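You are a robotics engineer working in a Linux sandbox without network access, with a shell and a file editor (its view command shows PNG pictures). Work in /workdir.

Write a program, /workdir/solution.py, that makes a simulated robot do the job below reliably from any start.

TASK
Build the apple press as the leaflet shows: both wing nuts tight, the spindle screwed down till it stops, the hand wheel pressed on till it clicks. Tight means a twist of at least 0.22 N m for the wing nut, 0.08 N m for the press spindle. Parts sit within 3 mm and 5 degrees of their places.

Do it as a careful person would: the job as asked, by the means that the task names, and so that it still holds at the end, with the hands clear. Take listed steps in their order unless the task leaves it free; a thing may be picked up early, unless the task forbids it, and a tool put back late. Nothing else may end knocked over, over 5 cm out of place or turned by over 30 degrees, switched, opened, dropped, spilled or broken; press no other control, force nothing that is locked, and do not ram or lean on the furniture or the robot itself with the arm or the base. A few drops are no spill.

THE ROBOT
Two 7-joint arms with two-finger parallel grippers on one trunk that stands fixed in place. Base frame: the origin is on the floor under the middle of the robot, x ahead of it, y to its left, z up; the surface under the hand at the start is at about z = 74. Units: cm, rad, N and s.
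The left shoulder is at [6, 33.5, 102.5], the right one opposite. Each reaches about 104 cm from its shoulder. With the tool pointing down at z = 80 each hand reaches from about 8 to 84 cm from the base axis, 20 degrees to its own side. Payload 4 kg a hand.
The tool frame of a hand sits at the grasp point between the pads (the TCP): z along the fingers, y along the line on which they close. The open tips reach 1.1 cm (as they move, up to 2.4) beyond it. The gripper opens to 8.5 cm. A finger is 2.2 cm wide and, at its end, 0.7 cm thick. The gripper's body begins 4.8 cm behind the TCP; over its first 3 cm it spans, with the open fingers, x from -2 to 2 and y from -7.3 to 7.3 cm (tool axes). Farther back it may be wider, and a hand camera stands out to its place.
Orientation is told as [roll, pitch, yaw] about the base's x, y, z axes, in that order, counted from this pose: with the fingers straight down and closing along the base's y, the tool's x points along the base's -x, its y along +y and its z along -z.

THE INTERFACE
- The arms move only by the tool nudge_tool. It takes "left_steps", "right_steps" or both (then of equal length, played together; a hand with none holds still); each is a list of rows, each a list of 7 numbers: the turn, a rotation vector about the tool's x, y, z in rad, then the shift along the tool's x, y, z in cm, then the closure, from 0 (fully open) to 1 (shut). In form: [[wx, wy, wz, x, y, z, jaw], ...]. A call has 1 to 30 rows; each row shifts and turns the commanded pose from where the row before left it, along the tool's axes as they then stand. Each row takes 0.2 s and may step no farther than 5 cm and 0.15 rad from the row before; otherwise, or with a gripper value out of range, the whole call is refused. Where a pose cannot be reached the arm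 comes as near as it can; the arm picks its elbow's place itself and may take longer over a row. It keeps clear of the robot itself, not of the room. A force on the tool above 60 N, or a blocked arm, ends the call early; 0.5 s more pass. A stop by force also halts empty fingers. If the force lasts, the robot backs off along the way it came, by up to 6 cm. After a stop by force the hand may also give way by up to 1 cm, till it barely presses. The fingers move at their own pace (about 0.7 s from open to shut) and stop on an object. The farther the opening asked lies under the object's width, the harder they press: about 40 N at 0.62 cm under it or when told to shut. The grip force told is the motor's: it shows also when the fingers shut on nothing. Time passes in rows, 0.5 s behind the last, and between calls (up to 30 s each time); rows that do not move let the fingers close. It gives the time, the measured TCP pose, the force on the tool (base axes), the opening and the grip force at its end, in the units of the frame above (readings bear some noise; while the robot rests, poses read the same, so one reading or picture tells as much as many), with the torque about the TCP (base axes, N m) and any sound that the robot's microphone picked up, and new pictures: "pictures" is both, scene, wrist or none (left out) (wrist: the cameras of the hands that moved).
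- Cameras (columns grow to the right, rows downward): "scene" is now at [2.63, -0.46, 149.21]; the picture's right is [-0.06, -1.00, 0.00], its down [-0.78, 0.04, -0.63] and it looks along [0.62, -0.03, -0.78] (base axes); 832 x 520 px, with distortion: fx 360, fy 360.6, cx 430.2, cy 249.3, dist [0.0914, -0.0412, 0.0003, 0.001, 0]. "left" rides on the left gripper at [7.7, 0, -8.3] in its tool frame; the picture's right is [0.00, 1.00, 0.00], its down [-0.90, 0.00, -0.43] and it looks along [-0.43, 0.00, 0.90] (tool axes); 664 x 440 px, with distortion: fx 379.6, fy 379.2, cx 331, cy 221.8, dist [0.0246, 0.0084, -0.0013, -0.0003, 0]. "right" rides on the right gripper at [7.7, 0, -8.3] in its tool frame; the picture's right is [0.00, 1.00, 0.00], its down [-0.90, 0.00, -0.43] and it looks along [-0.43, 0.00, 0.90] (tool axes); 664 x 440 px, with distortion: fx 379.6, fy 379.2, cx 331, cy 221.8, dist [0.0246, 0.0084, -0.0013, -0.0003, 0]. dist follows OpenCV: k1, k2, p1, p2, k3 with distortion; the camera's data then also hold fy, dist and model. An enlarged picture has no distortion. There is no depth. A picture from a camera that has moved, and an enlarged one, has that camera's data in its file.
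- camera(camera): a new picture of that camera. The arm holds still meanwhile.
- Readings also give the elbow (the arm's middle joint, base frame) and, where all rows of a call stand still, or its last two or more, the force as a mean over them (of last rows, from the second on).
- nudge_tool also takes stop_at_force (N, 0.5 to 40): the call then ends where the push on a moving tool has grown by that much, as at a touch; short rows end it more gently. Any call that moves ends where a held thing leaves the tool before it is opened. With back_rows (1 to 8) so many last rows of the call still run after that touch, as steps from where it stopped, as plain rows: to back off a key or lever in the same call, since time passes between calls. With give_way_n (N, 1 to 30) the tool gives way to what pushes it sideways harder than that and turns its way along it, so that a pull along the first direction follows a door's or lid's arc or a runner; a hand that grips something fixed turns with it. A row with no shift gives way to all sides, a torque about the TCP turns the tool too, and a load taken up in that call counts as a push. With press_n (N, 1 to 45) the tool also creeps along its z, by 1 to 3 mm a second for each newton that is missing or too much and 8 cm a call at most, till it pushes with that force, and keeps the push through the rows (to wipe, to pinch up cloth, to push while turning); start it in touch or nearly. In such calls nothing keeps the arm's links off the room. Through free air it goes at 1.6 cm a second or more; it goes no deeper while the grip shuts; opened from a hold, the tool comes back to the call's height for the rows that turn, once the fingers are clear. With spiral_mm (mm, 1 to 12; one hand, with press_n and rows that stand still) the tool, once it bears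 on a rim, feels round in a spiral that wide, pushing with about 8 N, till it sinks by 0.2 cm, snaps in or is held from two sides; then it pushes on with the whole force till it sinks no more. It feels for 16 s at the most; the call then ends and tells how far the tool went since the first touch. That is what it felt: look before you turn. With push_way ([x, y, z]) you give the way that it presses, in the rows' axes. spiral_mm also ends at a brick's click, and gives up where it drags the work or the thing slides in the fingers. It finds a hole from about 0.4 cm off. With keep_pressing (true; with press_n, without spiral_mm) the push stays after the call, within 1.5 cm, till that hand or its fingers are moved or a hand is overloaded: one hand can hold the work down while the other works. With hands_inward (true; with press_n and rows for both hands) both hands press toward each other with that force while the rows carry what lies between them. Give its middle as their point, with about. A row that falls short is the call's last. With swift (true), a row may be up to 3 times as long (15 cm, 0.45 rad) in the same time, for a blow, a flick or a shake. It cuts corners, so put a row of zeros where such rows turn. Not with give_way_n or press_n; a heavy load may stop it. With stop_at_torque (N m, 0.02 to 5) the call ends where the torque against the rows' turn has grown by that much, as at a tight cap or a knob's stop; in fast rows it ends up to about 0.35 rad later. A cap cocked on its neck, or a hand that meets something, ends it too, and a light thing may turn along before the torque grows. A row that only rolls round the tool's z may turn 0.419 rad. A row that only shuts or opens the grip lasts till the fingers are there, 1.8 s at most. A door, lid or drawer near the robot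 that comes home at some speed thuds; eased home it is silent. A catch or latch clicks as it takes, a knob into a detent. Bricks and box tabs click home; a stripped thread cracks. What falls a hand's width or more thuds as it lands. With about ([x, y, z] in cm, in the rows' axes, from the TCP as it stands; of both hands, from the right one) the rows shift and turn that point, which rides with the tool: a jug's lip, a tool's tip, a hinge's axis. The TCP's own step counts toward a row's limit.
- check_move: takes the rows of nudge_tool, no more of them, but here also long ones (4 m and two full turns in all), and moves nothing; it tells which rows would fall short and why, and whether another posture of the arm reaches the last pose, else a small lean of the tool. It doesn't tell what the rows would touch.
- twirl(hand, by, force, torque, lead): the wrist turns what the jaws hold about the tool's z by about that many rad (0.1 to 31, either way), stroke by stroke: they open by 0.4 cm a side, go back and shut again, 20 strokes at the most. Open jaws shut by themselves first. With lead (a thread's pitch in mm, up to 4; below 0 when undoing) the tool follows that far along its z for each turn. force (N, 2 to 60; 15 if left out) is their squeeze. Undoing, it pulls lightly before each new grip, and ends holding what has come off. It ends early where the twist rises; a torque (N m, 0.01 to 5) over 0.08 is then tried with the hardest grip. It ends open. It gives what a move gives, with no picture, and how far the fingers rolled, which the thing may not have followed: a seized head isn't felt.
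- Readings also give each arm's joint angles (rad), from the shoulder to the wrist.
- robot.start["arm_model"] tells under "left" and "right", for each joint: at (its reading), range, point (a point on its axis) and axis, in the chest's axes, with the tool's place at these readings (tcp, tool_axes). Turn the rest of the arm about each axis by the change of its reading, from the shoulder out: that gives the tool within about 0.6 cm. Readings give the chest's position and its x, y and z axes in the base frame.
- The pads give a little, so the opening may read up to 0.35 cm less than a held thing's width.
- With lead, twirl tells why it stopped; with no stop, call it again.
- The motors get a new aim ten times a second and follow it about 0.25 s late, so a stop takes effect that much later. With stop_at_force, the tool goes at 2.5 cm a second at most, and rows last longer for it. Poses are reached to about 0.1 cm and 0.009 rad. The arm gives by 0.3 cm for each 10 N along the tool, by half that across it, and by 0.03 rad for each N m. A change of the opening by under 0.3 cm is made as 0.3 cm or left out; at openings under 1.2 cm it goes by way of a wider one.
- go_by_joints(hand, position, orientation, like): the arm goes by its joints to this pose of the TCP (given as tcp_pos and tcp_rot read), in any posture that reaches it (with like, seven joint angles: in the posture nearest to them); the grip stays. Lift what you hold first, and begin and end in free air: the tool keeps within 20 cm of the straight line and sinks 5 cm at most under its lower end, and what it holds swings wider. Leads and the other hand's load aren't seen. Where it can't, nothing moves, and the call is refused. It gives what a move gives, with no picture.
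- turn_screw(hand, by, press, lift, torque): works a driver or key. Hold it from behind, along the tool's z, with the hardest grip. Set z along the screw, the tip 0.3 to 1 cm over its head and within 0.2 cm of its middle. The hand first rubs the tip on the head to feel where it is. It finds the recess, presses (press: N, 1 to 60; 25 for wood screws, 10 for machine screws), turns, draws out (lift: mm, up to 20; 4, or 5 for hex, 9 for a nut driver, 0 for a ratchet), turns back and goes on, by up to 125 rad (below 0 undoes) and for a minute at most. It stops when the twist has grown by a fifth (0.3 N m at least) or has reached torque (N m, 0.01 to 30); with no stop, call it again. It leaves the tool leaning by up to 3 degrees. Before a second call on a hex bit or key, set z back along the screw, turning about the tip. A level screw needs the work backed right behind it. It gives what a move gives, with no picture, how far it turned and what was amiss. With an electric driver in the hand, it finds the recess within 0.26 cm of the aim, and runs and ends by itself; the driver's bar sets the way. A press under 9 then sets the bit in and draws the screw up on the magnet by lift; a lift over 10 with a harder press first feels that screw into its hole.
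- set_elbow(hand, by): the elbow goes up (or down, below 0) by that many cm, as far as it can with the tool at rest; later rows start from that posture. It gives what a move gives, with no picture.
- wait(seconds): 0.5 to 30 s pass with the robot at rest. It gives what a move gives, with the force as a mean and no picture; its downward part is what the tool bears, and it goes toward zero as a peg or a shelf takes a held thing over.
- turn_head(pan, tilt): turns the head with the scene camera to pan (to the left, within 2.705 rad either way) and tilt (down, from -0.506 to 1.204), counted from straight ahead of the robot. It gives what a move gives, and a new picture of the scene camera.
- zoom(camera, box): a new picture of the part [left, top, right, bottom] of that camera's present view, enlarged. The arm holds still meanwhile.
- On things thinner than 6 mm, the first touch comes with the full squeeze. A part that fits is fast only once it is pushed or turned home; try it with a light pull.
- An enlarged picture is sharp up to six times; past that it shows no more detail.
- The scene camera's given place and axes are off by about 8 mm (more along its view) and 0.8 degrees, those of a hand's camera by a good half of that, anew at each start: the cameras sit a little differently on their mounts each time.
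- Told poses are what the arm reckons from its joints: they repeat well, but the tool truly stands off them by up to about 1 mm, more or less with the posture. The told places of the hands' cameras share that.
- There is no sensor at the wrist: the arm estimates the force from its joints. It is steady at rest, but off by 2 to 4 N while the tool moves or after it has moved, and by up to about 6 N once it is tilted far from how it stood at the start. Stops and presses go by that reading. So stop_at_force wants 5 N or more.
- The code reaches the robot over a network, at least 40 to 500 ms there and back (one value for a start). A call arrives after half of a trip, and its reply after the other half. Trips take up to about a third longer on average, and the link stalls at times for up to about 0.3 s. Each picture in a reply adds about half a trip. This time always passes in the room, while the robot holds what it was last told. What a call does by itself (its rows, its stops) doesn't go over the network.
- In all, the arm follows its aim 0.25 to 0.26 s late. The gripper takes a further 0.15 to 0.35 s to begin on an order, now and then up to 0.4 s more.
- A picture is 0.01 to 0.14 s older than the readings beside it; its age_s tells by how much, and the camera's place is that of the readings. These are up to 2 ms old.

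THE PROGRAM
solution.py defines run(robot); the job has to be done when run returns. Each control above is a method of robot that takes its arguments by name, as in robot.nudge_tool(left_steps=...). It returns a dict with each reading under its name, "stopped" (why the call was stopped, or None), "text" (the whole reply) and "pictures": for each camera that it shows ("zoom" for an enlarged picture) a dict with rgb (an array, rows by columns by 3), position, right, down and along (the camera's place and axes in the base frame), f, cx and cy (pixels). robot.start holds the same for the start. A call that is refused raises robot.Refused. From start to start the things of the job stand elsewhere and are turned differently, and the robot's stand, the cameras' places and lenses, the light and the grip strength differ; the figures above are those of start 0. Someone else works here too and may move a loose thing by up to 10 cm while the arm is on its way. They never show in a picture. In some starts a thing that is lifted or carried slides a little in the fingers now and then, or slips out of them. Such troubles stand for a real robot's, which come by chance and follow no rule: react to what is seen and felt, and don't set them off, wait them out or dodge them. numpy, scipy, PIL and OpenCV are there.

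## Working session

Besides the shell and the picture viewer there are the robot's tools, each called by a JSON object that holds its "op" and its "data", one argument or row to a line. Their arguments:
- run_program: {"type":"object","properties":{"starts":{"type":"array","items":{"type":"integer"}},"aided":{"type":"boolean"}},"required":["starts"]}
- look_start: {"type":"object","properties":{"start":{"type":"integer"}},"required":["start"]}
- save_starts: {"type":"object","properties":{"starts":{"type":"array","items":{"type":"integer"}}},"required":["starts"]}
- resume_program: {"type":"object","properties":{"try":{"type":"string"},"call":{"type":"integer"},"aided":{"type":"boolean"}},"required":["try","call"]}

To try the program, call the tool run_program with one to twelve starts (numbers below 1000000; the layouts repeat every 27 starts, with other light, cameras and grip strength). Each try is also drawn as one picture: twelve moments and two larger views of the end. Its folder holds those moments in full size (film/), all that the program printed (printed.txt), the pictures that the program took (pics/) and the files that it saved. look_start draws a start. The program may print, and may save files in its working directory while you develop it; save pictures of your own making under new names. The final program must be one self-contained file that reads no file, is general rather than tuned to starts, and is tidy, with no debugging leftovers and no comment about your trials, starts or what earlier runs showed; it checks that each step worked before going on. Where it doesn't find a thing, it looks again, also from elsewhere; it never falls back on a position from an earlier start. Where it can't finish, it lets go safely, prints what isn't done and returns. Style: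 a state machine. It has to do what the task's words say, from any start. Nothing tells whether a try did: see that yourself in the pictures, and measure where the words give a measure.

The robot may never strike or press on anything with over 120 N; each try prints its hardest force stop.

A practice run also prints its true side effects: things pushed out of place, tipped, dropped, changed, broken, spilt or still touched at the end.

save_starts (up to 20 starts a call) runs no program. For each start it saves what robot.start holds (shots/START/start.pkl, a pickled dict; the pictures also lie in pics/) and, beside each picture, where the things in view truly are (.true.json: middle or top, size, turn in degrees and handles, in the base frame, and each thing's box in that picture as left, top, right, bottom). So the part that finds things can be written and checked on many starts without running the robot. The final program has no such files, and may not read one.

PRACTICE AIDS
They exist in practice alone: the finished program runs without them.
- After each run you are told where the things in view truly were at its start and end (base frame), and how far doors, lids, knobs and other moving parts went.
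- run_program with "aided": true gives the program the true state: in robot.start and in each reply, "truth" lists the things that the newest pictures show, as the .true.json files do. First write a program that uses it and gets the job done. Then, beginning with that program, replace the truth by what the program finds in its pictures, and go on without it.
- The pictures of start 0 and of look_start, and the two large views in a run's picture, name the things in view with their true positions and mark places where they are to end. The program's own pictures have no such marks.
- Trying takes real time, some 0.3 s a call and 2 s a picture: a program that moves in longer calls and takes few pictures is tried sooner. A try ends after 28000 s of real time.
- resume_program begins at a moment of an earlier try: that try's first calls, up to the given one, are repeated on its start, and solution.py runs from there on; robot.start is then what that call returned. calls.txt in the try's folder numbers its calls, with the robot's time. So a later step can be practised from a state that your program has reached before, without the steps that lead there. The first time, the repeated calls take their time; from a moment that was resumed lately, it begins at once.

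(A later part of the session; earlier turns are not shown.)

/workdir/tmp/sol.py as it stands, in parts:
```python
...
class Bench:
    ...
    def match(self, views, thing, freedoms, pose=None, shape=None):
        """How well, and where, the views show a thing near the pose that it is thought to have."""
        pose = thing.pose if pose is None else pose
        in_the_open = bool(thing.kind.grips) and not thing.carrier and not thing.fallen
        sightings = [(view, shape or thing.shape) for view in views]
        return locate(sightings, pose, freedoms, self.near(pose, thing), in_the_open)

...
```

```bash
cd /workdir && cat src/30_vision.py
```

```text
# --------------------------------------------------------------------------------- vision

SKY = np.array([0.0, 0.0, 900.0])


def sample(image, pixels):
    """The image's values at pixels, an array of rows and columns of (u, v)."""
    return cv2.remap(image, np.ascontiguousarray(pixels, np.float32), None, cv2.INTER_LINEAR,
                     borderMode=cv2.BORDER_REPLICATE)


def soften(image, sigma):
    return cv2.GaussianBlur(image, (0, 0), sigma)


def grain(image, known=None):
    """How edges run in an image: cos and sin of twice the normal's angle, near 0 off edges."""
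    du, dv = (cv2.Sobel(image, cv2.CV_32F, *order, scale=1 / 8) for order in ((1, 0), (0, 1)))
    uu, vv, uv = (du * du).sum(2), (dv * dv).sum(2), (du * dv).sum(2)
    power = uu + vv
    noise = 5 * np.median(power if known is None else power[known]) + 1.0
    return (np.dstack([uu - vv, 2 * uv]) / (power + noise)[..., None]).astype(np.float32)


def doubled(normals):
    u, v = normals[..., 0], normals[..., 1]
    return np.stack([u * u - v * v, 2 * u * v], -1)


def tints(image, ground):
    """Maps, from 0 to 1, of how much each pixel looks like each material, beside the table's colour."""
    red, green, blue = np.moveaxis(np.log((image + 6) / (ground + 6)), -1, 0)

    def ramp(value, low, high):
        return np.clip((value - low) / (high - low), 0, 1).astype(np.float32)

    return {'light': ramp(green, -2.0, 2.0),
            'red': ramp(red - green, 0.15, 0.45) * ramp(blue - green, 0.05, 0.3),
            'pale': ramp(blue - red, 0.15, 0.5),
            'cool': ramp(blue - green, 0.1, 0.24),
            'wood': ramp(green - red, 0.08, 0.22) * ramp(green, 0.2, 0.5) * ramp(blue - green, 0.45, 0.25),
            'brass': ramp(green - blue + 1.3 * (green - red), 0.15, 0.42)}


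class View:
    """A picture, with the pose of its camera and the solids of the hand that are in its way."""

    def __init__(self, picture, correction, blinds=(), ground=None):
        axes = np.array([picture[key] for key in ('right', 'down', 'along')], float).T
        self.pose = frame(Rotation.from_matrix(axes).as_matrix(), picture['position']) @ correction
        self.eye = self.pose[:3, 3]
        self.focal = np.array([picture['f'], picture.get('fy', picture['f'])], float)
        self.centre = np.array([picture['cx'], picture['cy']], float)
        self.lens = picture.get('dist', (0, 0, 0, 0, 0))
        self.image = soften(picture['rgb'].astype(np.float32), 0.8)
        self.size = np.array(self.image.shape[1::-1])
        self.blinds = list(blinds)
        self.ground = np.median(self.image[::4, ::4], (0, 1)) if ground is None else ground
        self.grain = grain(self.image)

    def adapt(self, ground):
        """Takes the table's colour from the pixels that are nearly of the colour that it has elsewhere."""
        pixels = self.image[::4, ::4].reshape(-1, 3)
        ratios = np.log((pixels + 6) / (ground + 6))
        alike = (np.abs(ratios - ratios[:, 1:2]).max(1) < 0.1) & (np.abs(ratios[:, 1]) < 0.5)
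        self.ground = np.median(pixels[alike], 0) if alike.mean() > 0.05 else ground

    @cached_property
    def tints(self):
        return tints(self.image, self.ground)

    def project(self, points):
        local = (points - self.eye) @ self.pose[:3, :3]
        depth = np.maximum(local[..., 2], 1e-3)
        u, v = np.clip(local[..., 0] / depth, -3, 3), np.clip(local[..., 1] / depth, -3, 3)
        k1, k2, p1, p2, _ = self.lens
        r2 = np.minimum(u * u + v * v, 1.8)
        bulge = 1 + r2 * (k1 + k2 * r2)
        return self.centre + self.focal * np.stack([u * bulge + 2 * p1 * u * v + p2 * (r2 + 2 * u * u),
                                                    v * bulge + 2 * p2 * u * v + p1 * (r2 + 2 * v * v)], -1)

    def scale(self, point):
        """Pixels to a cm at a point."""
        return self.focal[0] / max(np.linalg.norm(point - self.eye), 1.0)

    def shows(self, points, solids=()):
        pixels = self.project(points)
        mask = ((pixels > 4) & (pixels < self.size - 5)).all(1)
        mask[mask] = ~hidden([*self.blinds, *solids], points[mask], self.eye)
        return mask

    def cover(self, solids, values=itertools.repeat(1.0)):
        """A map of the pixels that the solids cover, each painted with its value, the higher ones last."""
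        mask = np.zeros(self.image.shape[:2], np.float32)
        for solid, value in sorted(zip(solids, values), key=lambda pair: pair[0].pose[2, 3]):
            corners = np.rint(self.project(solid.surface(1.0))).astype(np.int32)
            cv2.fillConvexPoly(mask, cv2.convexHull(corners), float(value))
        return mask

    def outline(self, shape, pose, others):
        """The points of a shape's edges that are in sight, and the edges' normals in the picture."""
        edges = moved(shape.outline(apply(inverse(pose), self.eye)), pose)
        length_seen = np.linalg.norm(np.cross(edges[:, 3:], unit(edges[:, :3] - self.eye)), axis=1)
        edges = edges[np.diff(np.floor(np.cumsum(length_seen ** 1.5)), prepend=0) > 0]
        edges = edges[self.shows(edges[:, :3], [*shape.placed(pose), *others])]
        along = unit(self.project(edges[:, :3] + 0.01 * edges[:, 3:]) - self.project(edges[:, :3]))
        return edges[:, :3], np.c_[-along[:, 1], along[:, 0]]

    def marks(self, shape, pose, others):
        """Yields a weighted map for each of a shape's colours, and the spots of that colour that are in sight."""
        for tint, weight, spots in shape.marks:
            spots = apply(pose, spots)
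            spots = spots[self.shows(spots, others)]
            if len(spots):
                yield weight * self.tints[tint], spots

    def nearest_edges(self, pixels, normals, span):
        """How far along their normals the pixels lie from edges, and how clear these are."""
        steps = np.arange(-ceil(span) - 1, ceil(span) + 1.1, 0.5)
        across = pixels[:, None] + steps[:, None] * normals[:, None]
        along = np.c_[normals[:, 1], -normals[:, 0]][:, None]
        profile = sum(sample(self.image, across + k * along) for k in (-2, -1, 0, 1, 2)) / 5
        slope = np.linalg.norm(profile[:, 2:] - profile[:, :-2], axis=2)
        before, here, after, steps = slope[:, :-2], slope[:, 1:-1], slope[:, 2:], steps[2:-2]
        lined_up = (sample(self.grain, across[:, 2:-2]) * doubled(normals)[:, None]).sum(2)
        clear = ((here >= after) & (here > before)) * np.clip(2 * lined_up - 0.4, 0, 1)
        best = np.arange(len(pixels)), (clear * here ** 0.3 * np.exp(-(steps / span) ** 2)).argmax(1)
        bend = np.minimum(before[best] - 2 * here[best] + after[best], -1e-6)
        return steps[best[1]] + np.clip(0.25 * (before[best] - after[best]) / bend, -0.5, 0.5), clear[best]


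def motions(points, pose, freedoms):
    """How the points move with each freedom, a twist about the pose's origin."""
    return freedoms[:, None, :3] + np.cross(freedoms[:, None, 3:], points - pose[:3, 3])


def scan(sightings, pose, freedoms, counts, blur, others=(), reach=1.0, tinted=False):
    """Yields amounts of the freedoms, best match first, from a grid with counts steps to either side."""
    cells = np.array(list(itertools.product(*[np.arange(-count, count + 1) for count in counts])))
    grid = reach * cells / np.maximum(counts, 1)
    scores = -0.01 * (grid ** 2).sum(1)

    def spread(view, points):
        return view.project(points + np.tensordot(grid, motions(points, pose, freedoms), 1))

    for view, shape in sightings:
        points, normals = view.outline(shape, pose, others)
        if len(points) < 5:
            continue
        every = ceil(len(points) / 250)
        sigma = max(0.6, blur * view.scale(points.mean(0)))
        field = soften(view.grain, sigma) * sqrt(1 + sigma * sigma / 2)
        scores += (sample(field, spread(view, points[::every])) * doubled(normals[::every])).sum(2).mean(1)
        for values, spots in view.marks(shape, pose, others) if tinted else ():
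            scores += sample(values, spread(view, spots)).mean(1)
    while scores.max() > -np.inf:
        best = scores.argmax()
        yield grid[best]
        scores[np.abs(cells - cells[best]).max(1) <= 1] = -np.inf


Match = namedtuple('Match', 'pose support count oddness colour', defaults=[0.0])


def fit(sightings, pose, freedoms, spans, others=(), start=0.0):
    """Draws a pose onto the edges found within spans of it; a freedom's length is its spread."""
    amounts, agree = np.zeros(len(freedoms)) + start, np.zeros(0)
    for span in spans:
        guess = displace(pose, amounts @ freedoms)
        slopes, misses, weights = [], [], []
        for view, shape in sightings:
            points, normals = view.outline(shape, guess, others)
            if len(points) < 5:
                continue
            pixels, scale = view.project(points), view.scale(points.mean(0))
            offsets, clear = view.nearest_edges(pixels, normals, max(1.5, span * scale))
            spread = max(0.5, 0.35 * span * scale)
            nudged = view.project(points + 0.01 * motions(points, guess, freedoms))
            slopes.append(((nudged - pixels) * normals).sum(2).T / (0.01 * spread))
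            misses.append(offsets / spread)
            weights.append(clear)
        if not slopes:
            return Match(pose, 0.0, 0, 0.0)
        slopes, misses, weights = np.vstack(slopes), np.concatenate(misses), np.concatenate(weights)
        step = np.zeros(len(freedoms))
        for _ in range(6):
            trust = 0.3 * weights / (1 + (misses - slopes @ step) ** 2)
            step = np.linalg.solve(slopes.T * trust @ slopes + np.eye(len(step)),
                                   slopes.T * trust @ misses - amounts)
        amounts += step
        agree = weights * (np.abs(misses - slopes @ step) < 2)
    return Match(displace(pose, amounts @ freedoms), float(agree.mean()), len(agree), float(amounts @ amounts))


def coloured(match, sightings, others):
    """The match, with how well the colours round it suit the shape."""
    colour = sum(sample(values, view.project(spots)[None]).mean()
                 for view, shape in sightings for values, spots in view.marks(shape, match.pose, others))
    return match._replace(colour=float(colour) / len(sightings))


def locate(sightings, pose, freedoms, others=(), tinted=False):
    """The best match within some three spreads of a pose. Colours help to tell a thing from its shadow."""
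    travel = 3 * np.linalg.norm(motions(apply(pose, sightings[0][1].skin), pose, freedoms), axis=2).max(1)
    step = 0.1
    while np.prod(2 * np.floor(travel / step) + 1) > 6000:
        step *= 1.15
    starts = scan(sightings, pose, freedoms, np.floor(travel / step), 0.5 * step, others, 3.0, tinted)
    matches = [fit(sightings, pose, freedoms, (1.2 * step, 0.12, 0.08, 0.05, 0.04), others, start)
               for start in itertools.islice(starts, 5)]
    return max((coloured(match, sightings, others) if tinted else match for match in matches),
               key=lambda match: match.support + 0.3 * match.colour - 0.005 * match.oddness)


class Chart:
    """Pictures laid out as maps of a stretch of the table, level by level, to search in."""

    def __init__(self, views, low, high, cell):
        self.views, self.low, self.cell = views, np.array(low, float), cell
        xs, ys = (np.arange(low[k], high[k] + cell, cell) for k in (0, 1))
        self.grid = np.stack(np.meshgrid(xs, ys), -1)
        self.levels = {}

    def level(self, z):
        if z not in self.levels:
            points = np.dstack([self.grid, np.full(self.grid.shape[:2], z)])
            maps, total = {}, np.full(self.grid.shape[:2], 0.05, np.float32)
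            for view in self.views:
                coarse = points[::4, ::4]
                shown = view.shows(coarse.reshape(-1, 3)).reshape(coarse.shape[:2]).astype(np.uint8)
                shown = cv2.resize(cv2.erode(shown, None), total.shape[::-1]) > 0
                if shown.sum() < 100:
                    continue
                sigma = max(0.3, 0.35 * self.cell * view.scale(points[shown].mean(0)))
                image = sample(soften(view.image, sigma), view.project(points))
                weight = (shown * unit(view.eye - points)[..., 2] ** 4).astype(np.float32)
                cosine, sine = cv2.split(soften(grain(image, shown), 0.7))
                for name, values in {'cos': cosine, 'sin': sine, **tints(image, view.ground)}.items():
                    maps[name] = maps.get(name, 0) + weight * values
                total += weight
            self.levels[z] = {name: values / total for name, values in maps.items()}
        return self.levels[z]

    @staticmethod
    def terms(shape, pose):
        """The maps, cells and weights whose sum tells how well the shape fits at a place."""
        edges = moved(shape.outline(apply(inverse(pose), SKY)), pose)
        edges = edges[(np.abs(edges[:, 5]) < 0.9) & ~hidden(shape.placed(pose), edges[:, :3], SKY)]
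        edges = edges[::ceil(len(edges) / 160)]
        weights = -doubled(unit(edges[:, 3:5])) / len(edges)
        terms = [('cos', edges[:, :3], weights[:, 0]), ('sin', edges[:, :3], weights[:, 1])]
        return terms + [(tint, apply(pose, spots), np.full(len(spots), weight / len(spots)))
                        for tint, weight, spots in shape.marks]

    def search(self, shape, rest, count):
        """The best few poses of a shape that rests in this way."""
        rows, columns = self.grid.shape[:2]
        best, best_yaw = np.full((rows, columns), -9.0, np.float32), np.zeros((rows, columns))
        for yaw in rest.yaws:
            score = np.zeros((rows, columns), np.float32)
            for name, points, weights in self.terms(shape, turn(Z * yaw) @ rest.pose):
                cells = np.rint(points[:, :2] / self.cell).astype(int)
                for (u, v), z, weight in zip(cells.tolist(), points[:, 2].tolist(), weights.tolist()):
                    values = self.level(round(z * 2) / 2).get(name)
                    if values is not None and abs(u) < columns and abs(v) < rows:
                        score[max(-v, 0):rows - max(v, 0), max(-u, 0):columns - max(u, 0)] += \
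                            weight * values[max(v, 0):rows + min(v, 0), max(u, 0):columns + min(u, 0)]
            best_yaw[score > best] = yaw
            best = np.maximum(best, score)
        found = []
        for _ in range(count):
            v, u = np.unravel_index(best.argmax(), best.shape)
            found.append((float(best[v, u]), flat(*self.grid[v, u], 0, best_yaw[v, u]) @ rest.pose))
            cv2.circle(best, (int(u), int(v)), round(1.5 / self.cell), -9.0, -1)
        return found


class Clues:
    """The colour and the edges in a chart's pictures that the known things do not account for."""
    LOOKS = unit(np.random.default_rng(1).normal(size=(300, 3)))
    ROOM = (150, 300, 60)

    def __init__(self, chart, shape, things, near):
        self.chart, self.shape, self.near, self.random = chart, shape, near, np.random.default_rng(0)
        self.spots, self.middle = self.random.choice(shape.skin, 48), shape.middle
        self.outlines = np.array([self.outline(40 * look) for look in self.LOOKS])
        solids = [solid for thing in things for solid in thing.solids()]
        alike = [thing.shape.tint == shape.tint or not thing.kind.grips for thing in things for _ in thing.solids()]
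        self.maps, self.taken = [], self.voxels(solids)
        for view in chart.views:
            alien = view.tints['cool'] if shape.tint in ('wood', 'brass') else 1 - view.tints['cool']
            tint = view.tints[shape.tint] * np.minimum(2 - 2 * alien, 1)
            strange = view.grain * cv2.dilate(1 - alien, None, iterations=2)[..., None]
            for thing in things:
                for pixel in view.project(view.outline(thing.shape, thing.pose, solids)[0]):
                    cv2.circle(strange, np.rint(pixel).astype(int).tolist(), 3, (0, 0), -1)
            colour = tint * (1 - cv2.dilate(view.cover(solids, alike), None, iterations=4))
            colour -= (1 - tint) * (0.4 + 0.6 * alien) * (1 - 0.7 * view.cover(solids))
            self.maps.append(np.dstack([colour, strange]) * (1 - view.cover(view.blinds))[..., None])

    def cells(self, points):
        return np.clip(np.rint(2 * (points - (*self.chart.low, TABLE))).astype(int), 0, np.array(self.ROOM) - 1)

    def voxels(self, solids):
        """Which cells of half a cm lie well inside the solids."""
        taken = np.zeros(self.ROOM, bool)
        for solid in solids:
            reach = np.abs(solid.pose[:3, :3]) @ solid.half
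            low, high = (self.cells(solid.pose[:3, 3] + side * reach) for side in (-1, 1))
            cells = np.mgrid[tuple(map(slice, low, high + 1))].reshape(3, -1)
            taken[tuple(cells)] |= solid.distances(cells.T / 2 + (*self.chart.low, TABLE)) < -0.2
        return taken

    def outline(self, eye):
        edges = self.shape.outline(eye)
        weights = np.linalg.norm(np.cross(edges[:, 3:], unit(eye)), axis=1) ** 2
        weights *= 1.001 - hidden(self.shape.solids, edges[:, :3], eye)
        return edges[np.searchsorted(np.cumsum(weights), (np.arange(48) + 0.5) * weights.sum() / 48)]

    def fields(self, blur):
        fields = []
        for view, values in zip(self.chart.views, self.maps):
            sigma = max(0.6, blur * view.focal[0] / (view.eye[2] - TABLE))
            values = soften(values, sigma) * np.float32([1, *[sqrt(1 + sigma * sigma / 2)] * 2])
            fields.append((view, np.pad(values[1:-1, 1:-1], ((1, 1), (1, 1), (0, 0)))))
        return fields

    def scores(self, poses, fields):
        """How much of the colour and of the edges each pose would account for, less what of it is buried."""
        rotations, positions = poses[:, :3, :3].transpose(0, 2, 1), poses[:, None, :3, 3]
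        spots, total, sight = self.spots @ rotations + positions, 0.0, 1.0
        for view, field in fields:
            edges = self.outlines[(((view.eye - positions) @ poses[:, :3, :3])[:, 0] @ self.LOOKS.T).argmax(1)]
            points = edges[..., :3] @ rotations + positions
            pixels = view.project(points)
            along = unit(view.project(points + 0.1 * edges[..., 3:] @ rotations) - pixels)
            total += sample(field, view.project(spots))[..., 0].mean(1)
            total -= 2 * (sample(field, pixels)[..., 1:] * doubled(along)).sum(2).mean(1)
            sight += ((pixels > 0) & (pixels < view.size)).all(2).mean(1)
        buried = self.taken[tuple(np.moveaxis(self.cells(spots), -1, 0))].mean(1)
        nearness = np.exp(-((spots.mean(1) - self.near)[:, :2] ** 2).sum(1) / 12 ** 2)
        return total / sight - 2 * np.maximum(buried - 0.1, 0) + 0.4 * nearness

    def above_table(self, rotations, middles):
        poses = np.tile(np.eye(4), (len(middles), 1, 1))
        poses[:, :3, :3], poses[:, :3, 3] = rotations, middles - rotations @ self.middle
        poses[:, 2, 3] = np.maximum(poses[:, 2, 3], TABLE - (rotations[:, 2] @ self.shape.skin.T).min(1))
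        return poses

    def seeds(self, count):
        """Poses turned at random, round a point and at the places which show the shape's colour."""
        grid = self.chart.grid[::2, ::2]
        places = np.vstack([np.dstack([grid, np.full(grid.shape[:2], TABLE + z)]) for z in np.arange(0.7, 14, 1.3)])
        heat = sum(np.maximum(sample(field, view.project(places))[..., 0], -0.3) for view, field in self.fields(0.15))
        hot = places.reshape(-1, 3)[np.argsort(-heat.ravel())[:1500]]
        points = np.r_[self.random.choice(hot, count), self.near + self.random.normal(size=(count, 3)) * 3.5]
        rotations = Rotation.random(2 * count, random_state=self.random).as_matrix()
        offsets = self.middle - self.random.choice(self.shape.skin, 2 * count)
        return self.above_table(rotations, points + (rotations @ offsets[..., None])[..., 0])

    def search(self):
        """The best few poses, bred from the seeds in smaller and smaller steps."""
        size, poses = np.ptp(self.shape.skin, axis=0).max(), self.seeds(10000)
        scores = self.scores(poses, self.fields(0.3))
        for count, step in ((300, 1.0), (150, 0.6), (70, 0.35), (30, 0.2), (12, 0.12)):
            poses, fields = poses[np.argsort(-scores)], self.fields(0.3 * step)
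            cells = np.c_[(poses[:, :3, :3] @ self.middle + poses[:, :3, 3]) / 2, 2 * poses[:, :3, 2]].round()
            poses = poses[np.sort(np.unique(cells, axis=0, return_index=True)[1])[:count]]
            for _ in range(5):
                brood = np.repeat(poses, 20, 0)
                steps = step * self.random.normal(size=(len(brood), 6)) * (self.random.random((len(brood), 6)) < 0.6)
                steps[::20] = 0
                brood = self.above_table(Rotation.from_rotvec(steps[:, 3:] * 3 / size).as_matrix() @ brood[:, :3, :3],
                                         brood[:, :3, :3] @ self.middle + brood[:, :3, 3] + steps[:, :3])
                rivals = self.scores(brood, fields).reshape(-1, 20)
                poses, scores = brood[20 * np.arange(len(poses)) + rivals.argmax(1)], rivals.max(1)
        return poses
```

{"op": "run_program", "data": {
  "starts": [148,142]
}}

```text
start 148: the program ran to its end; ended at 1952 s after 1070 calls; force stops 0; side effects: none; picture: runs/037_start148/film.png
truly, at the start (base frame, cm): steel juice cup middle [58.3, -27.5, 75.8], turned -136.0 degrees; juice pan middle [72.2, -14.1, 75.3], turned -92.0 degrees; basket stave middle [53.0, 42.3, 79.1], turned -92.0 degrees; basket stave middle [52.9, 38.3, 79.1], turned -92.0 degrees; basket stave middle [52.7, 34.3, 79.1], turned -92.0 degrees; basket stave middle [52.6, 30.3, 79.1], turned -92.0 degrees; basket stave middle [52.4, 26.3, 79.1], turned -92.0 degrees; basket stave middle [58.0, 42.1, 79.1], turned -92.0 degrees; basket stave middle [57.9, 38.1, 79.1], turned -92.0 degrees; basket stave middle [57.7, 34.1, 79.1], turned -92.0 degrees; basket stave middle [57.6, 30.1, 79.1], turned -92.0 degrees; basket stave middle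 [57.4, 26.1, 79.1], turned -92.0 degrees; basket hoop middle [71.1, 35.7, 74.9], turned 92.0 degrees; pressing plate middle [74.6, 54.8, 78.3], turned -111.0 degrees; cross beam middle [48.4, -16.0, 75.0], turned -93.0 degrees; wing nut middle [70.9, -37.7, 74.7], turned 64.0 degrees
truly, at the end (base frame, cm): steel juice cup middle [55.9, 10.0, 77.0], turned -90.0 degrees; juice pan middle [66.2, 10.0, 80.9], turned -90.0 degrees; basket stave middle [71.8, 7.0, 84.5], turned -126.0 degrees; basket stave middle [66.0, 5.1, 84.5], turned 162.0 degrees; basket stave middle [63.4, 13.1, 84.5], turned -126.0 degrees; basket stave middle [62.4, 10.1, 84.5], turned -90.0 degrees; basket stave middle [63.4, 7.0, 84.5], turned -54.0 degrees; basket stave middle [69.2, 5.1, 84.5], turned -162.0 degrees; basket stave middle [69.3, 15.0, 84.5], turned 162.0 degrees; basket stave middle [71.8, 13.0, 84.5], turned -54.0 degrees; basket stave middle [66.0, 15.0, 84.5], turned 18.0 degrees; basket stave middle [72.8, 10.0, 84.5], turned -90.0 degrees; basket hoop middle [67.7, 10.1, 88.5], turned 65.0 degrees; pressing plate middle [67.6, 10.0, 85.9], turned -172.0 degrees; cross beam middle [67.6, 10.0, 93.4], turned -90.0 degrees; wing nut middle [67.5, 20.1, 95.5], turned 105.0 degrees
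Setback: the wheel does not go in.
Setback: the right hand was stopped on its way.
The apple press is built.

start 142: the program ran to its end; ended at 1203 s after 651 calls; force stops 0; side effects: ap base was pushed out of place; picture: runs/037_start142/film.png
truly, at the start (base frame, cm): steel juice cup middle [49.6, -32.2, 75.8], turned -2.0 degrees; juice pan middle [92.1, -25.0, 75.3], turned 168.0 degrees; basket stave middle [58.2, 49.7, 79.1], turned -92.0 degrees; basket stave middle [58.0, 45.7, 79.1], turned -92.0 degrees; basket stave middle [57.9, 41.7, 79.1], turned -92.0 degrees; basket stave middle [57.8, 37.7, 79.1], turned -92.0 degrees; basket stave middle [57.7, 33.7, 79.1], turned -92.0 degrees; basket stave middle [63.2, 49.6, 79.1], turned -92.0 degrees; basket stave middle [63.0, 45.6, 79.1], turned -92.0 degrees; basket stave middle [62.9, 41.6, 79.1], turned -92.0 degrees; basket stave middle [62.8, 37.6, 79.1], turned -92.0 degrees; basket stave middle [62.7, 33.6, 79.1], turned -92.0 degrees; basket hoop middle [78.9, 47.8, 74.9], turned -43.0 degrees; pressing plate middle [55.7, 61.5, 78.3], turned -36.0 degrees; cross beam middle [51.3, -10.7, 75.0], turned -68.0 degrees; wing nut middle [71.4, -1.6, 74.7], turned 100.0 degrees
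truly, at the end (base frame, cm): steel juice cup middle [50.1, 14.6, 77.0], turned -60.0 degrees; juice pan middle [60.5, 14.7, 80.9], turned -90.0 degrees; basket stave middle [66.1, 11.8, 84.5], turned -126.0 degrees; basket stave middle [66.1, 17.8, 84.5], turned 126.0 degrees; basket stave middle [57.9, 11.8, 84.5], turned 126.0 degrees; basket stave middle [57.7, 17.8, 84.5], turned -126.0 degrees; basket stave middle [56.8, 14.7, 84.5], turned 90.0 degrees; basket stave middle [67.1, 14.8, 84.5], turned 90.0 degrees; basket stave middle [63.5, 19.7, 84.5], turned 162.0 degrees; basket stave middle [60.4, 10.0, 84.5], turned 162.0 degrees; basket stave middle [60.3, 19.7, 84.5], turned -162.0 degrees; basket hoop middle [62.0, 15.3, 88.5], turned -102.0 degrees; pressing plate middle [61.9, 14.8, 85.9], turned -155.0 degrees; cross beam middle [62.0, 14.7, 93.4], turned -89.0 degrees; wing nut middle [51.9, 8.2, 74.7], turned 91.0 degrees; wing nut middle [83.4, -1.0, 74.7], turned -141.0 degrees
Setback: the hand met something on its way to the pan.
Setback: the beam does not sit right.
Setback: the beam did not come up.
Setback: the left hand was stopped on its way.
Setback: the base is no longer in its place.
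Setback: the base or the beam was not found.
Setback: the base or the beam was not found.
Setback: the base or the beam was not found.
Setback: the base or the beam was not found.
Not done: beam, nut, spindle, wheel.
Not done: the hoop is 0.46 cm off its place.
```

```bash
cd /workdir; cp tmp/final_033.py solution.py; python3 dev/brief.py 037_start142 | cut -c1-420
```

```text
# 037_start142
 ~5.21 ~1.36 |16 >> survey
34 nut* R13/13 n.85 n.80 n.10 i0.06 n.17 n.35 n.16
54 cup R8/8 c.95 c.93 c.85 b.57 i0.13 c.87
82 pan* R34/34 p.93 p.95 p.97 i-0.09 p.95
100 pan R22/22 p.93 |106 !! TROUBLE in grasp : the hand met something on its way to the pan |108 >> search b.73 r.00 r.00 p.05 |117 hunt pan [83.63 -21.36 75.32] tilt 1 |117 search cpu 11
117 pan R34/34 p.96 p.96 p.96 b.86 i0.05 p.76
136 sta L22/22 s.92 s.90 s.81 p.43 p.44 i-0.01 s.92
157 sta L4/4 s.91 s.86 s.72 p.39 p.53 i0.03 s.84
178 sta L4/4 s.94 s.82 s.77 p.57 i0.06 s.82
198 sta L12/12 s.94 s.88 s.65 p.57 i-0.05 s.98
218 sta L8/8 s.95 s.96 s.83 p.43 p.56 i-0.02 s.97
239 sta L4/4 s.86 s.81 s.73 p.57 i-0.02 s.92
259 sta L0/0 s.86 s.84 s.52 p.57 i-0.04 s.94
278 sta L0/0 s.88 s.83 s.64 p.54 i-0.00 s.78
297 sta L0/0 s.87 s.84 s.56 p.55 i-0.01 s.85
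315 sta L0/0 s.86 s.84 s.58 p.55 i0.05 s.92
335 hoo L15/15 h.96 h.98 h.87 p.50 p.50 i-0.21 h.68
356 pla L8/8 p.59 p.59 p.82 h.51 i-0.29 p.67 |378 >> review b.59 c.84 h.62 p.80 |382 review hoop [0.15 -0.01] plate [0.25 0.00] cpu 2 |382 >> centre p.87 p.75 |393 >> review b.54 c.86 h.63 p.76 |397 review hoop [0.15 -0.18] plate [-0.08 -0.08] cpu 1 |397 >> centre h.00 h.95 |408 >> review b.52 c.87 h.66 p.74 |412 review hoop [0.13 -0.00] plate [-0.10 -0.14] cpu 1 |412 >> centre p.92 p.86 |423 >> review b.52 c.90 h.75
490 bea L15/15 b.89 b.90 b.78 b.50 b.54 i0.86 b.84 |519 !! TROUBLE in inspect : the beam does not sit right
520 bea L24/28 b.94 b.83 |527 <nudge_tool> stopped in row 11 (left hand): the arm was blocked F [4.7 0.1 -4.1] T [-0.04 0.14 -0.03] |527 !! TROUBLE in grasp : the beam did not come up |529 <nudge_tool> stopped in row 3 (left hand): the arm was blocked F [3.1 -10.8 -9.8] T [0.12 -0.55 0.16] |529 !! TROUBLE in carry : the left hand was stopped on its way |531 >> search b.07 b.10 r.60 b.31 |540 hunt beam None |540 searc
```

```bash
cd /workdir && grep -n "PLAN.*spindle" runs/037_start148/log.txt | tail -1; awk '/PLAN.*spindle/{f=1} f' runs/037_start148/log.txt | grep -v "twist\|FORCE\|torque" | sed 's/  */ /g' | awk 'NR<16 || /PLAN.*wheel/{f=(NR>=16)?1:f} NR<16||f|| /turn_spindle/' | cut -c1-170 | head -90
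```

```text
462:[760 1384] == PLAN 17 spindle [ 51.811 -20.835  74.56 ] right w 2.9 cost 0.8 lean 15 68 
[760 1384] == PLAN 17 spindle [ 51.811 -20.835 74.56 ] right w 2.9 cost 0.8 lean 15 68 
[762 1390] swing left drift 0.57 -> 0.02 True
[765 1394] match spindle sup 0.66 n 139 d [-0.18 0.46 -0. ] deg [ 0. 0. 10.5] col 0.66
[768 1399] match spindle sup 0.68 n 130 d [ 0.038 -0.029 0.005] deg [0. 0. 0.] col 0.67
[770 1403] grasp gap 2.720 sq 37.600 F [ 0.1 -1.1 0.3] cpu 0
[775 1414] match spindle sup 0.73 n 107 d [0.211 0.021 0.074] deg [ 0.3 -0.5 0. ] col 0.00
[775 1414] match beam sup 0.73 n 55 d [-0.021 -0.198 0. ] deg [0. 0. 0.] col 0.00
[778 1422] insert d [0.062 0.007 0.068] deg [ 0.1 -0.2 0.1] cpu 0
[783 1428] match spindle sup 0.83 n 225 d [ 0.113 0.021 -0.056] deg [-0.2 0.3 -0. ] col 0.00
[785 1436] swing right drift 0.53 -> 0.01 True
[787 1440] match spindle sup 0.77 n 103 d [-0.115 -0.033 0.092] deg [ 0. 0. -0.] col 0.00
[788 1443] reach_spindle left lean 22 cpu 0
[791 1447] match spindle sup 0.50 n 214 d [-0.037 0.008 -0.021] deg [ 0. 0. -0.] col 0.00
[795 1456] turn_spindle 1 at [-0.038 -0.004 17.57 ] cpu 0
[798 1460] match spindle sup 0.52 n 211 d [ 0.076 -0.066 -0.013] deg [ 0. 0. -0.] col 0.00
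[802 1469] turn_spindle 2 at [ 0.038 -0.071 17.512] cpu 0
[809 1481] turn_spindle 3 at [ 0.05 -0.057 17.467] cpu 0
[816 1494] turn_spindle 4 at [ 0.058 -0.051 17.419] cpu 0
[823 1506] turn_spindle 5 at [ 0.039 -0.056 17.399] cpu 0
[830 1519] turn_spindle 6 at [ 0.04 -0.066 17.348] cpu 0
[837 1533] turn_spindle 7 at [ 0.03 -0.075 17.305] cpu 0
[844 1545] turn_spindle 8 at [ 0.04 -0.068 17.237] cpu 0
[851 1558] turn_spindle 9 at [ 0.036 -0.077 17.181] cpu 0
[858 1570] turn_spindle 10 at [ 0.031 -0.058 17.136] cpu 0
[865 1582] turn_spindle 11 at [ 0.037 -0.043 17.098] cpu 0
[872 1594] turn_spindle 12 at [ 0.024 -0.063 17.056] cpu 0
[879 1607] turn_spindle 13 at [ 0.029 -0.054 17.029] cpu 0
[886 1619] turn_spindle 14 at [ 0.053 -0.064 17. ] cpu 0
[893 1631] turn_spindle 15 at [ 0.041 -0.064 16.954] cpu 0
[900 1643] turn_spindle 16 at [ 0.052 -0.062 16.91 ] cpu 0
[907 1657] turn_spindle 17 at [ 0.048 -0.062 16.845] cpu 0
[914 1670] turn_spindle 18 at [ 0.02 -0.05 16.812] cpu 0
[921 1683] turn_spindle 19 at [ 0.036 -0.049 16.783] cpu 0
[928 1696] turn_spindle 20 at [ 0.055 -0.074 16.736] cpu 0
[935 1710] turn_spindle 21 at [ 0.042 -0.072 16.67 ] cpu 0
[942 1722] turn_spindle 22 at [ 0.037 -0.064 16.605] cpu 0
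[949 1735] turn_spindle 23 at [ 0.035 -0.046 16.552] cpu 0
[967 1758] turn_spindle 24 at [ 0.037 -0.061 16.566] cpu 0
[967 1758] == PLAN 18 wheel [ 80.298 -27.82 74. ] right w 5.7 cost 1.0 lean 28 28 
[971 1766] match wheel sup 1.00 n 64 d [ 0.077 0.061 -0.01 ] deg [0. 0. 0.] col 0.59
[974 1770] match wheel sup 0.88 n 70 d [ 0.005 0.019 -0.031] deg [0. 0. 0.] col 0.64
[976 1774] grasp gap 5.880 sq 38.000 F [-0.3 0.5 -0.9] cpu 0
[980 1780] match wheel sup 0.77 n 70 d [ 0.072 -0.047 0.122] deg [ 0.6 -1.1 0.1] col 0.00
[980 1780] match spindle sup 0.50 n 70 d [-0.029 -0.009 0. ] deg [ 0. 0. -0.] col 0.00
[980 1780] match spindle sup 0.71 n 60 d [-0.714 -0.444 0. ] deg [ 0. 0. -0.] col 0.00
[1010 1833] !! TROUBLE in insert : the wheel does not go in
[1010 1833] >> recover
[1015 1840] match wheel sup 0.90 n 69 d [ 0.066 0.054 -0.251] deg [ 1.5 1.6 -0.1] col 0.00
[1017 1847] insert d [ 0.096 -0.028 -0.13 ] deg [-0.2 -0.1 0.2] cpu 0
[1022 1852] match wheel sup 0.98 n 117 d [ 0.127 0.018 -0.021] deg [ 0. 0. -0.] col 0.49
[1022 1852] == PLAN 18 wheel [ 80.502 -27.74 73.969] right w 5.7 cost 1.4 lean 40 40 
[1024 1857] match wheel sup 0.67 n 78 d [-0.039 -0.246 0.005] deg [0. 0. 0.] col 0.90
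[1027 1861] match wheel sup 1.00 n 48 d [0.001 0.062 0.023] deg [0. 0. 0.] col 0.75
[1029 1865] grasp gap 5.720 sq 34.200 F [-0.9 -1.1 -1.4] cpu 0
[1031 1868] <nudge_tool> stopped in row 4 (right hand): the held thing left the tool; the commanded pose is now the measured one F [-1. -0.5 0.3] T [ 0.02 -0.02 -0.1 ]
[1031 1868] !! TROUBLE in carry : the right hand was stopped on its way
[1031 1868] >> recover
[1032 1870] >> search
[1040 1880] match base sup 0.44 n 556 d [0.465 0.044 0. ] deg [0. 0. 0.] col 0.00
[1040 1880] match base sup 0.71 n 557 d [0.611 0.591 0. ] deg [0. 0. 0.] col 0.00
[1040 1880] match rack sup 0.89 n 46 d [-0.209 -0.066 0. ] deg [0. 0. 0.] col 0.00
[1040 1880] match wheel sup 0.07 n 320 d [-0.19 0.846 -0.008] deg [-0. -0. 1.3] col 0.00
[1040 1880] hunt wheel [ 78.976 -22.121 74.757] tilt 0 
[1040 1880] search cpu 8
[1040 1880] == PLAN 18 wheel [ 78.984 -22.131 74. ] right w 5.7 cost 1.5 lean 52 52 
[1043 1893] match wheel sup 0.65 n 75 d [ 0.06 -0.04 0.002] deg [0. 0. 0.] col 0.31
[1046 1898] match wheel sup 0.71 n 69 d [-0.011 0.032 0.097] deg [0. 0. 0.] col 0.45
[1048 1902] grasp gap 5.880 sq 38.400 F [-0.5 0.6 -2. ] cpu 0
[1052 1908] match wheel sup 0.81 n 69 d [-0.061 -0.013 0.222] deg [0.5 1.8 0. ] col 0.00
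[1052 1908] match spindle sup 0.48 n 77 d [ 0.123 -0.047 0. ] deg [ 0. 0. -0.] col 0.00
[1052 1908] match spindle sup 0.48 n 76 d [ 0.121 -0.053 0. ] deg [ 0. 0. -0.] col 0.00
[1054 1914] insert d [ 0.068 -0.021 0.199] deg [-0.1 -0. -0.1] cpu 0
[1059 1918] match wheel sup 0.60 n 149 d [-0.058 0.018 0.219] deg [-0.1 1.2 0. ] col 0.00
[1064 1938] <nudge_tool> heard: snap F [-1.7 4. 25.3] T [-0.31 0.33 0.16]
[1065 1941] press_wheel 0 at [-0.058 0.018 25.049] cpu 0
[1065 1941] >> review
[1069 1948] match beam sup 0.62 n 531 d [ 0.321 -0.178 -0.056] deg [ 0. 0. -0.1] col 0.00
[1069 1948] match cup sup 0.71 n 165 d [ 0.049 0.005 -0.047] deg [ 0. 0. -0.] col 0.00
[1069 1948] match hoop sup 0.80 n 301 d [0.016 0.039 0.04 ] deg [0. 0. 0.] col 0.00
[1069 1948] review hoop [0.016 0.039] plate [ 0.05 -0.061] cpu 1
[1069 1948] >> finish
[1070 1952] cpu 133.577
```

```bash
cd /workdir && awk -F'[][ ]' '$2>=378 && $2<=560' runs/037_start142/log.txt | sed 's/  */ /g' | grep -v "match cup\|match hoop sup 0.[5-8]\|>> centre\|>> review" | cut -c1-190
```

```text
[378 693] match plate sup 0.67 n 345 d [ 0.009 -0.048 -0.261] deg [-0.1 -0. -0. ] col 0.00
[382 700] match base sup 0.59 n 334 d [-0.033 0.006 -0.298] deg [0. 0. 0.8] col 0.00
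[382 700] match plate sup 0.80 n 280 d [ 0.257 0.009 -0.227] deg [0. 0. 0.] col 0.00
[382 700] review hoop [ 0.157 -0.019] plate [0.257 0.009] cpu 2
[385 708] match plate sup 0.87 n 149 d [-0.054 -0.062 -0.004] deg [0. 0. 0.] col 0.00
[388 712] match plate sup 0.75 n 144 d [-0.074 0.034 -0.169] deg [0. 0. 0.] col 0.00
[397 726] match base sup 0.54 n 337 d [-0.025 0.164 -0.306] deg [0. 0. 0.4] col 0.00
[397 726] match plate sup 0.76 n 280 d [-0.082 -0.085 -0.173] deg [0. 0. 0.] col 0.00
[397 726] review hoop [ 0.154 -0.185] plate [-0.082 -0.085] cpu 1
[400 732] match hoop sup 1.00 n 53 d [-0.04 -0.195 -0.133] deg [0. 0. 0.] col 0.00
[403 736] match hoop sup 0.95 n 49 d [ 0.03 0.016 -0.219] deg [0. 0. 0.] col 0.00
[412 748] match base sup 0.52 n 336 d [-0.02 0.148 -0.291] deg [0. 0. 0.4] col 0.00
[412 748] match plate sup 0.74 n 280 d [-0.102 -0.14 -0.227] deg [0. 0. 0.] col 0.00
[412 748] review hoop [ 0.136 -0.003] plate [-0.102 -0.14 ] cpu 1
[415 754] match plate sup 0.92 n 148 d [-0.339 -0.145 -0.192] deg [0. 0. 0.] col 0.00
[418 758] match plate sup 0.86 n 139 d [-0.407 0.06 -0.308] deg [0. 0. 0.] col 0.00
[427 770] match base sup 0.52 n 335 d [-0.212 -0.069 -0.279] deg [0. 0. 0.1] col 0.00
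[427 770] match plate sup 0.68 n 280 d [ 0.225 0.159 -0.181] deg [0. 0. 0.] col 0.00
[427 770] review hoop [0.312 0.218] plate [0.225 0.159] cpu 2
[430 778] match hoop sup 1.00 n 59 d [-0.09 0.044 -0.178] deg [0. 0. 0.] col 0.00
[433 782] match hoop sup 0.99 n 42 d [-0.163 0.184 -0.237] deg [0. 0. 0.] col 0.00
[442 795] match base sup 0.50 n 338 d [ 0.022 0.17 -0.191] deg [0. 0. 0.5] col 0.00
[442 795] match plate sup 0.63 n 280 d [-0.177 -0.236 -0.148] deg [0. 0. 0.] col 0.00
[442 795] review hoop [-0.234 -0.284] plate [-0.177 -0.236] cpu 2
[445 803] match hoop sup 1.00 n 54 d [-0.41 0.024 -0.128] deg [0. 0. 0.] col 0.00
[448 808] match hoop sup 0.97 n 51 d [-0.414 0.005 -0.144] deg [0. 0. 0.] col 0.00
[459 826] match base sup 0.47 n 337 d [-0.014 0.054 -0.086] deg [0. 0. 0.4] col 0.00
[459 826] match plate sup 0.57 n 280 d [-0.184 -0.253 -0.211] deg [0. 0. 0.] col 0.00
[459 826] review hoop [ 0.037 -0.167] plate [-0.184 -0.253] cpu 2
[461 833] swing left drift 0.56 -> 0.01 True
[463 835] match hoop sup 0.94 n 80 d [ 0.053 0.232 -0.108] deg [0. 0. 0.] col 0.00
[466 840] match hoop sup 0.93 n 52 d [ 0.072 0.208 -0.241] deg [0. 0. 0.] col 0.00
[475 851] match base sup 0.52 n 334 d [-0.014 0.138 -0.201] deg [0. 0. 0.4] col 0.00
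[475 851] match plate sup 0.63 n 280 d [ 0.031 -0.042 -0.171] deg [0. 0. 0.] col 0.00
[475 851] review hoop [0.374 0.067] plate [ 0.031 -0.042] cpu 2
[478 860] match hoop sup 0.99 n 68 d [ 0.108 0.37 -0.167] deg [0. 0. 0.] col 0.00
[481 864] match hoop sup 1.00 n 54 d [ 0.088 0.425 -0.225] deg [0. 0. 0.] col 0.00
[490 878] match base sup 0.61 n 336 d [-0.011 -0.022 -0.368] deg [0. 0. 0.8] col 0.00
[490 878] match plate sup 0.73 n 280 d [-0.002 0.084 -0.075] deg [0. 0. 0.] col 0.00
[490 878] review hoop [0.065 0.459] plate [-0.002 0.084] cpu 1
[490 878] == PLAN 14 beam [ 51.31 -10.648 74. ] left w 3.4 cost 0.7 lean 15 15 
[494 888] match beam sup 0.89 n 211 d [-0.037 -0.121 -0.079] deg [0. 0. 0.3] col 0.72
[497 893] match beam sup 0.90 n 107 d [-0.069 0.214 -0.144] deg [ 0. 0. -0.] col 0.75
[499 897] grasp gap 3.400 sq 41.000 F [ 1.3 -0.6 -6.4] cpu 0
[503 902] match beam sup 0.78 n 88 d [-0.082 0.212 -0.176] deg [-0. -0.1 0.1] col 0.00
[503 902] match base sup 0.50 n 148 d [ 0.053 -0.033 0. ] deg [0. 0. 0.] col 0.00
[503 902] match base sup 0.54 n 142 d [-0.203 0.138 0. ] deg [0. 0. 0.] col 0.00
[506 910] <nudge_tool> stopped in row 21 (left hand): FORCE F [ 1.8 -1.6 -2.6] T [ 0.03 0.46 -0.17]
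[508 913] <nudge_tool> stopped in row 6 (left hand): FORCE F [-1.7 -1.6 -4.1] T [0.17 0.49 0.17]
[510 916] <nudge_tool> stopped in row 7 (left hand): FORCE F [ 1. -1.6 -4. ] T [ 0.19 0.33 -0.02]
[512 919] <nudge_tool> stopped in row 9 (left hand): FORCE F [ 2.1 -3.1 -5.4] T [-0.17 0.02 0.11]
[514 922] <nudge_tool> stopped in row 7 (left hand): FORCE F [ 2.7 -4.2 -3.7] T [-0.09 0.05 0.05]
[514 922] insert d [-0.112 -0.074 0.865] deg [-0.2 0.1 0. ] cpu 0
[519 926] match beam sup 0.84 n 358 d [-0.1 0.01 0.739] deg [4.3 0.2 0.1] col 0.00
[519 926] !! TROUBLE in inspect : the beam does not sit right
[519 926] >> recover
[520 928] == PLAN 14 beam [67.502 15.286 93.089] left w 3.4 cost 0.2 lean 24 28 
[522 929] match beam sup 0.94 n 212 d [0.027 0.088 0.041] deg [0.5 0. 0.3] col 0.00
[525 933] match beam sup 0.83 n 115 d [-0.049 -0.021 0.073] deg [ 0. 0. -0.1] col 0.00
[527 938] <nudge_tool> stopped in row 11 (left hand): the arm was blocked; the commanded pose is now the measured one F [ 4.7 0.1 -4.1] T [-0.04 0.14 -0.03]
[527 938] !! TROUBLE in grasp : the beam did not come up
[527 938] >> recover
[529 942] <nudge_tool> stopped in row 3 (left hand): the arm was blocked; the commanded pose is now the measured one F [ 3.1 -10.8 -9.8] T [ 0.12 -0.55 0.16]
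[529 942] !! TROUBLE in carry : the left hand was stopped on its way
[529 942] >> recover
[530 944] <nudge_tool> stopped in row 6 (left hand): FORCE F [ 2.4 -0.4 -5.2] T [-0.11 0.41 -0.16]
[531 946] >> search
[540 960] match base sup 0.07 n 1653 d [-0.004 -0.1 0. ] deg [0. 0. 0.] col 0.00
[540 960] match base sup 0.10 n 1660 d [-0.133 -0.329 0. ] deg [0. 0. 0.] col 0.00
[540 960] match rack sup 0.60 n 599 d [ 0.103 -0.472 0. ] deg [0. 0. 0.] col 0.00
[540 960] match beam sup 0.31 n 37 d [ 0.258 -0.729 0.005] deg [ 0. -0. 4.7] col 0.00
[540 960] hunt beam None
[540 960] search cpu 14
[540 960] >> survey
[557 1000] match beam sup 0.57 n 48 d [ 0.038 -0.75 -0.012] deg [ 0. -0. 4.8] col 0.00
[557 1000] hunt beam None
[557 1000] survey cpu 22
```

```bash
cd /workdir && python3 - <<'E'
import glob,re,collections
# wide tracks and beam/nut/wheel/spindle insertions in all logged runs
ins=collections.defaultdict(list)
for d in sorted(glob.glob('runs/0[23]*')):
    try: L=[re.sub(' +',' ',l.strip()) for l in open(d+'/log.txt')]
    except: continue
    if int(d[5:8])<23: continue
    part=None; stage=False; forces=0
    for i,l in enumerate(L):
        if '== PLAN' in l: part=l.split()[5]; stage='STAGE' in l; forces=0
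        if 'FORCE' in l: forces+=1
        m=re.match(r'\[(\d+) \d+\] match (\w+) sup ([\d.]+) n (\d+) d \[(.*?)\]',l)
        p=re.match(r'\[(\d+) \d+\] match (\w+) sup ([\d.]+) n (\d+) d \[(.*?)\]',L[i-1])
        if m and p and m[1]==p[1] and m[2]==p[2] and m[2]!=part and not 'search' in ''.join(L[i-4:i]):
            a,b=[[float(x) for x in q[5].split()] for q in (p,m)]
            if a[2]==0 and b[2]==0 and float(m[3])>0.5 and int(m[4])>50 and ((a[0]-b[0])**2+(a[1]-b[1])**2)**.5>0.12:
                nxt=next((x for x in L[i:] if 'insert d' in x or 'TROUBLE' in x),'')
                print(d[5:],m[1],part,m[2],p[3],p[4],a[:2],'->',m[3],m[4],b[:2],'|',nxt[:55])
        m=re.match(r'\[(\d+) \d+\] insert d \[(.*?)\]',l)
        if m and not stage: ins[part].append((float(m[2].split()[2]),forces,d[5:]))
for k,v in ins.items():
    v.sort(); print(k,len(v),'hops>1:',sum(x[1]>1 for x in v),[x[0] for x in v[:3]],[(x[0],x[1],x[2][-3:]) for x in v[-7:]])
E
```

```text
027_start111 956 wheel spindle 0.47 66 [0.097, -0.015] -> 0.72 92 [0.527, -0.037] | [986 1924] !! TROUBLE in insert : the wheel does not go
032_start122 47 cup base 0.50 74 [-0.042, 0.048] -> 0.58 66 [-0.048, -0.575] | [53 115] insert d [-0.092 0.276 0.006] deg [0.4 0.1 0. 
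037_start142 232 stave pan 0.43 133 [0.02, -0.242] -> 0.56 119 [-0.181, -0.524] | [234 439] insert d [-0.034 0.028 -0.029] deg [ 0.1 0.1 
037_start142 503 beam base 0.50 148 [0.053, -0.033] -> 0.54 142 [-0.203, 0.138] | [514 922] insert d [-0.112 -0.074 0.865] deg [-0.2 0.1 
037_start148 980 wheel spindle 0.50 70 [-0.029, -0.009] -> 0.71 60 [-0.714, -0.444] | [1010 1833] !! TROUBLE in insert : the wheel does not g
cup 39 hops>1: 3 [-0.165, -0.117, -0.115] [(0.022, 1, '101'), (0.024, 1, '119'), (0.047, 1, '201'), (0.062, 1, '113'), (0.069, 1, '205'), (0.13, 5, '142'), (0.284, 1, '204')]
pan 40 hops>1: 2 [-0.237, -0.158, -0.151] [(0.042, 1, '100'), (0.051, 1, '203'), (0.054, 1, '142'), (0.056, 1, '205'), (0.087, 1, '105'), (0.107, 1, '124'), (0.691, 2, '102')]
stave 372 hops>1: 12 [-0.17, -0.159, -0.138] [(1.04, 1, '115'), (1.075, 1, '111'), (1.11, 1, '117'), (1.11, 5, '204'), (1.14, 1, '104'), (1.14, 4, '109'), (1.141, 1, '115')]
hoop 37 hops>1: 0 [-0.215, -0.143, -0.113] [(0.053, 1, '104'), (0.061, 1, '121'), (0.094, 1, '129'), (0.112, 1, '116'), (0.125, 1, '202'), (0.138, 1, '108'), (0.164, 1, '205')]
plate 36 hops>1: 0 [-0.337, -0.298, -0.288] [(-0.017, 1, '115'), (0.002, 1, '126'), (0.006, 1, '205'), (0.009, 1, '200'), (0.019, 1, '116'), (0.021, 1, '202'), (0.028, 1, '108')]
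beam 37 hops>1: 3 [-0.186, -0.169, -0.164] [(-0.017, 1, '107'), (-0.011, 16, '201'), (0.032, 1, '205'), (0.033, 1, '117'), (0.062, 1, '126'), (0.14, 13, '112'), (0.865, 5, '142')]
nut 63 hops>1: 10 [-0.163, -0.112, -0.099] [(0.089, 1, '110'), (0.094, 3, '118'), (0.095, 7, '205'), (0.109, 1, '113'), (0.113, 4, '116'), (0.117, 1, '100'), (0.199, 1, '127')]
spindle 28 hops>1: 1 [-0.178, -0.08, -0.057] [(0.108, 1, '106'), (0.111, 1, '108'), (0.112, 1, '111'), (0.118, 1, '119'), (0.124, 1, '127'), (0.131, 1, '120'), (0.198, 1, '101')]
wheel 30 hops>1: 13 [-0.441, -0.274, -0.233] [(0.18, 1, '127'), (0.181, 1, '110'), (0.185, 9, '119'), (0.199, 1, '148'), (0.203, 2, '113'), (0.226, 1, '125'), (0.243, 3, '108')]
```

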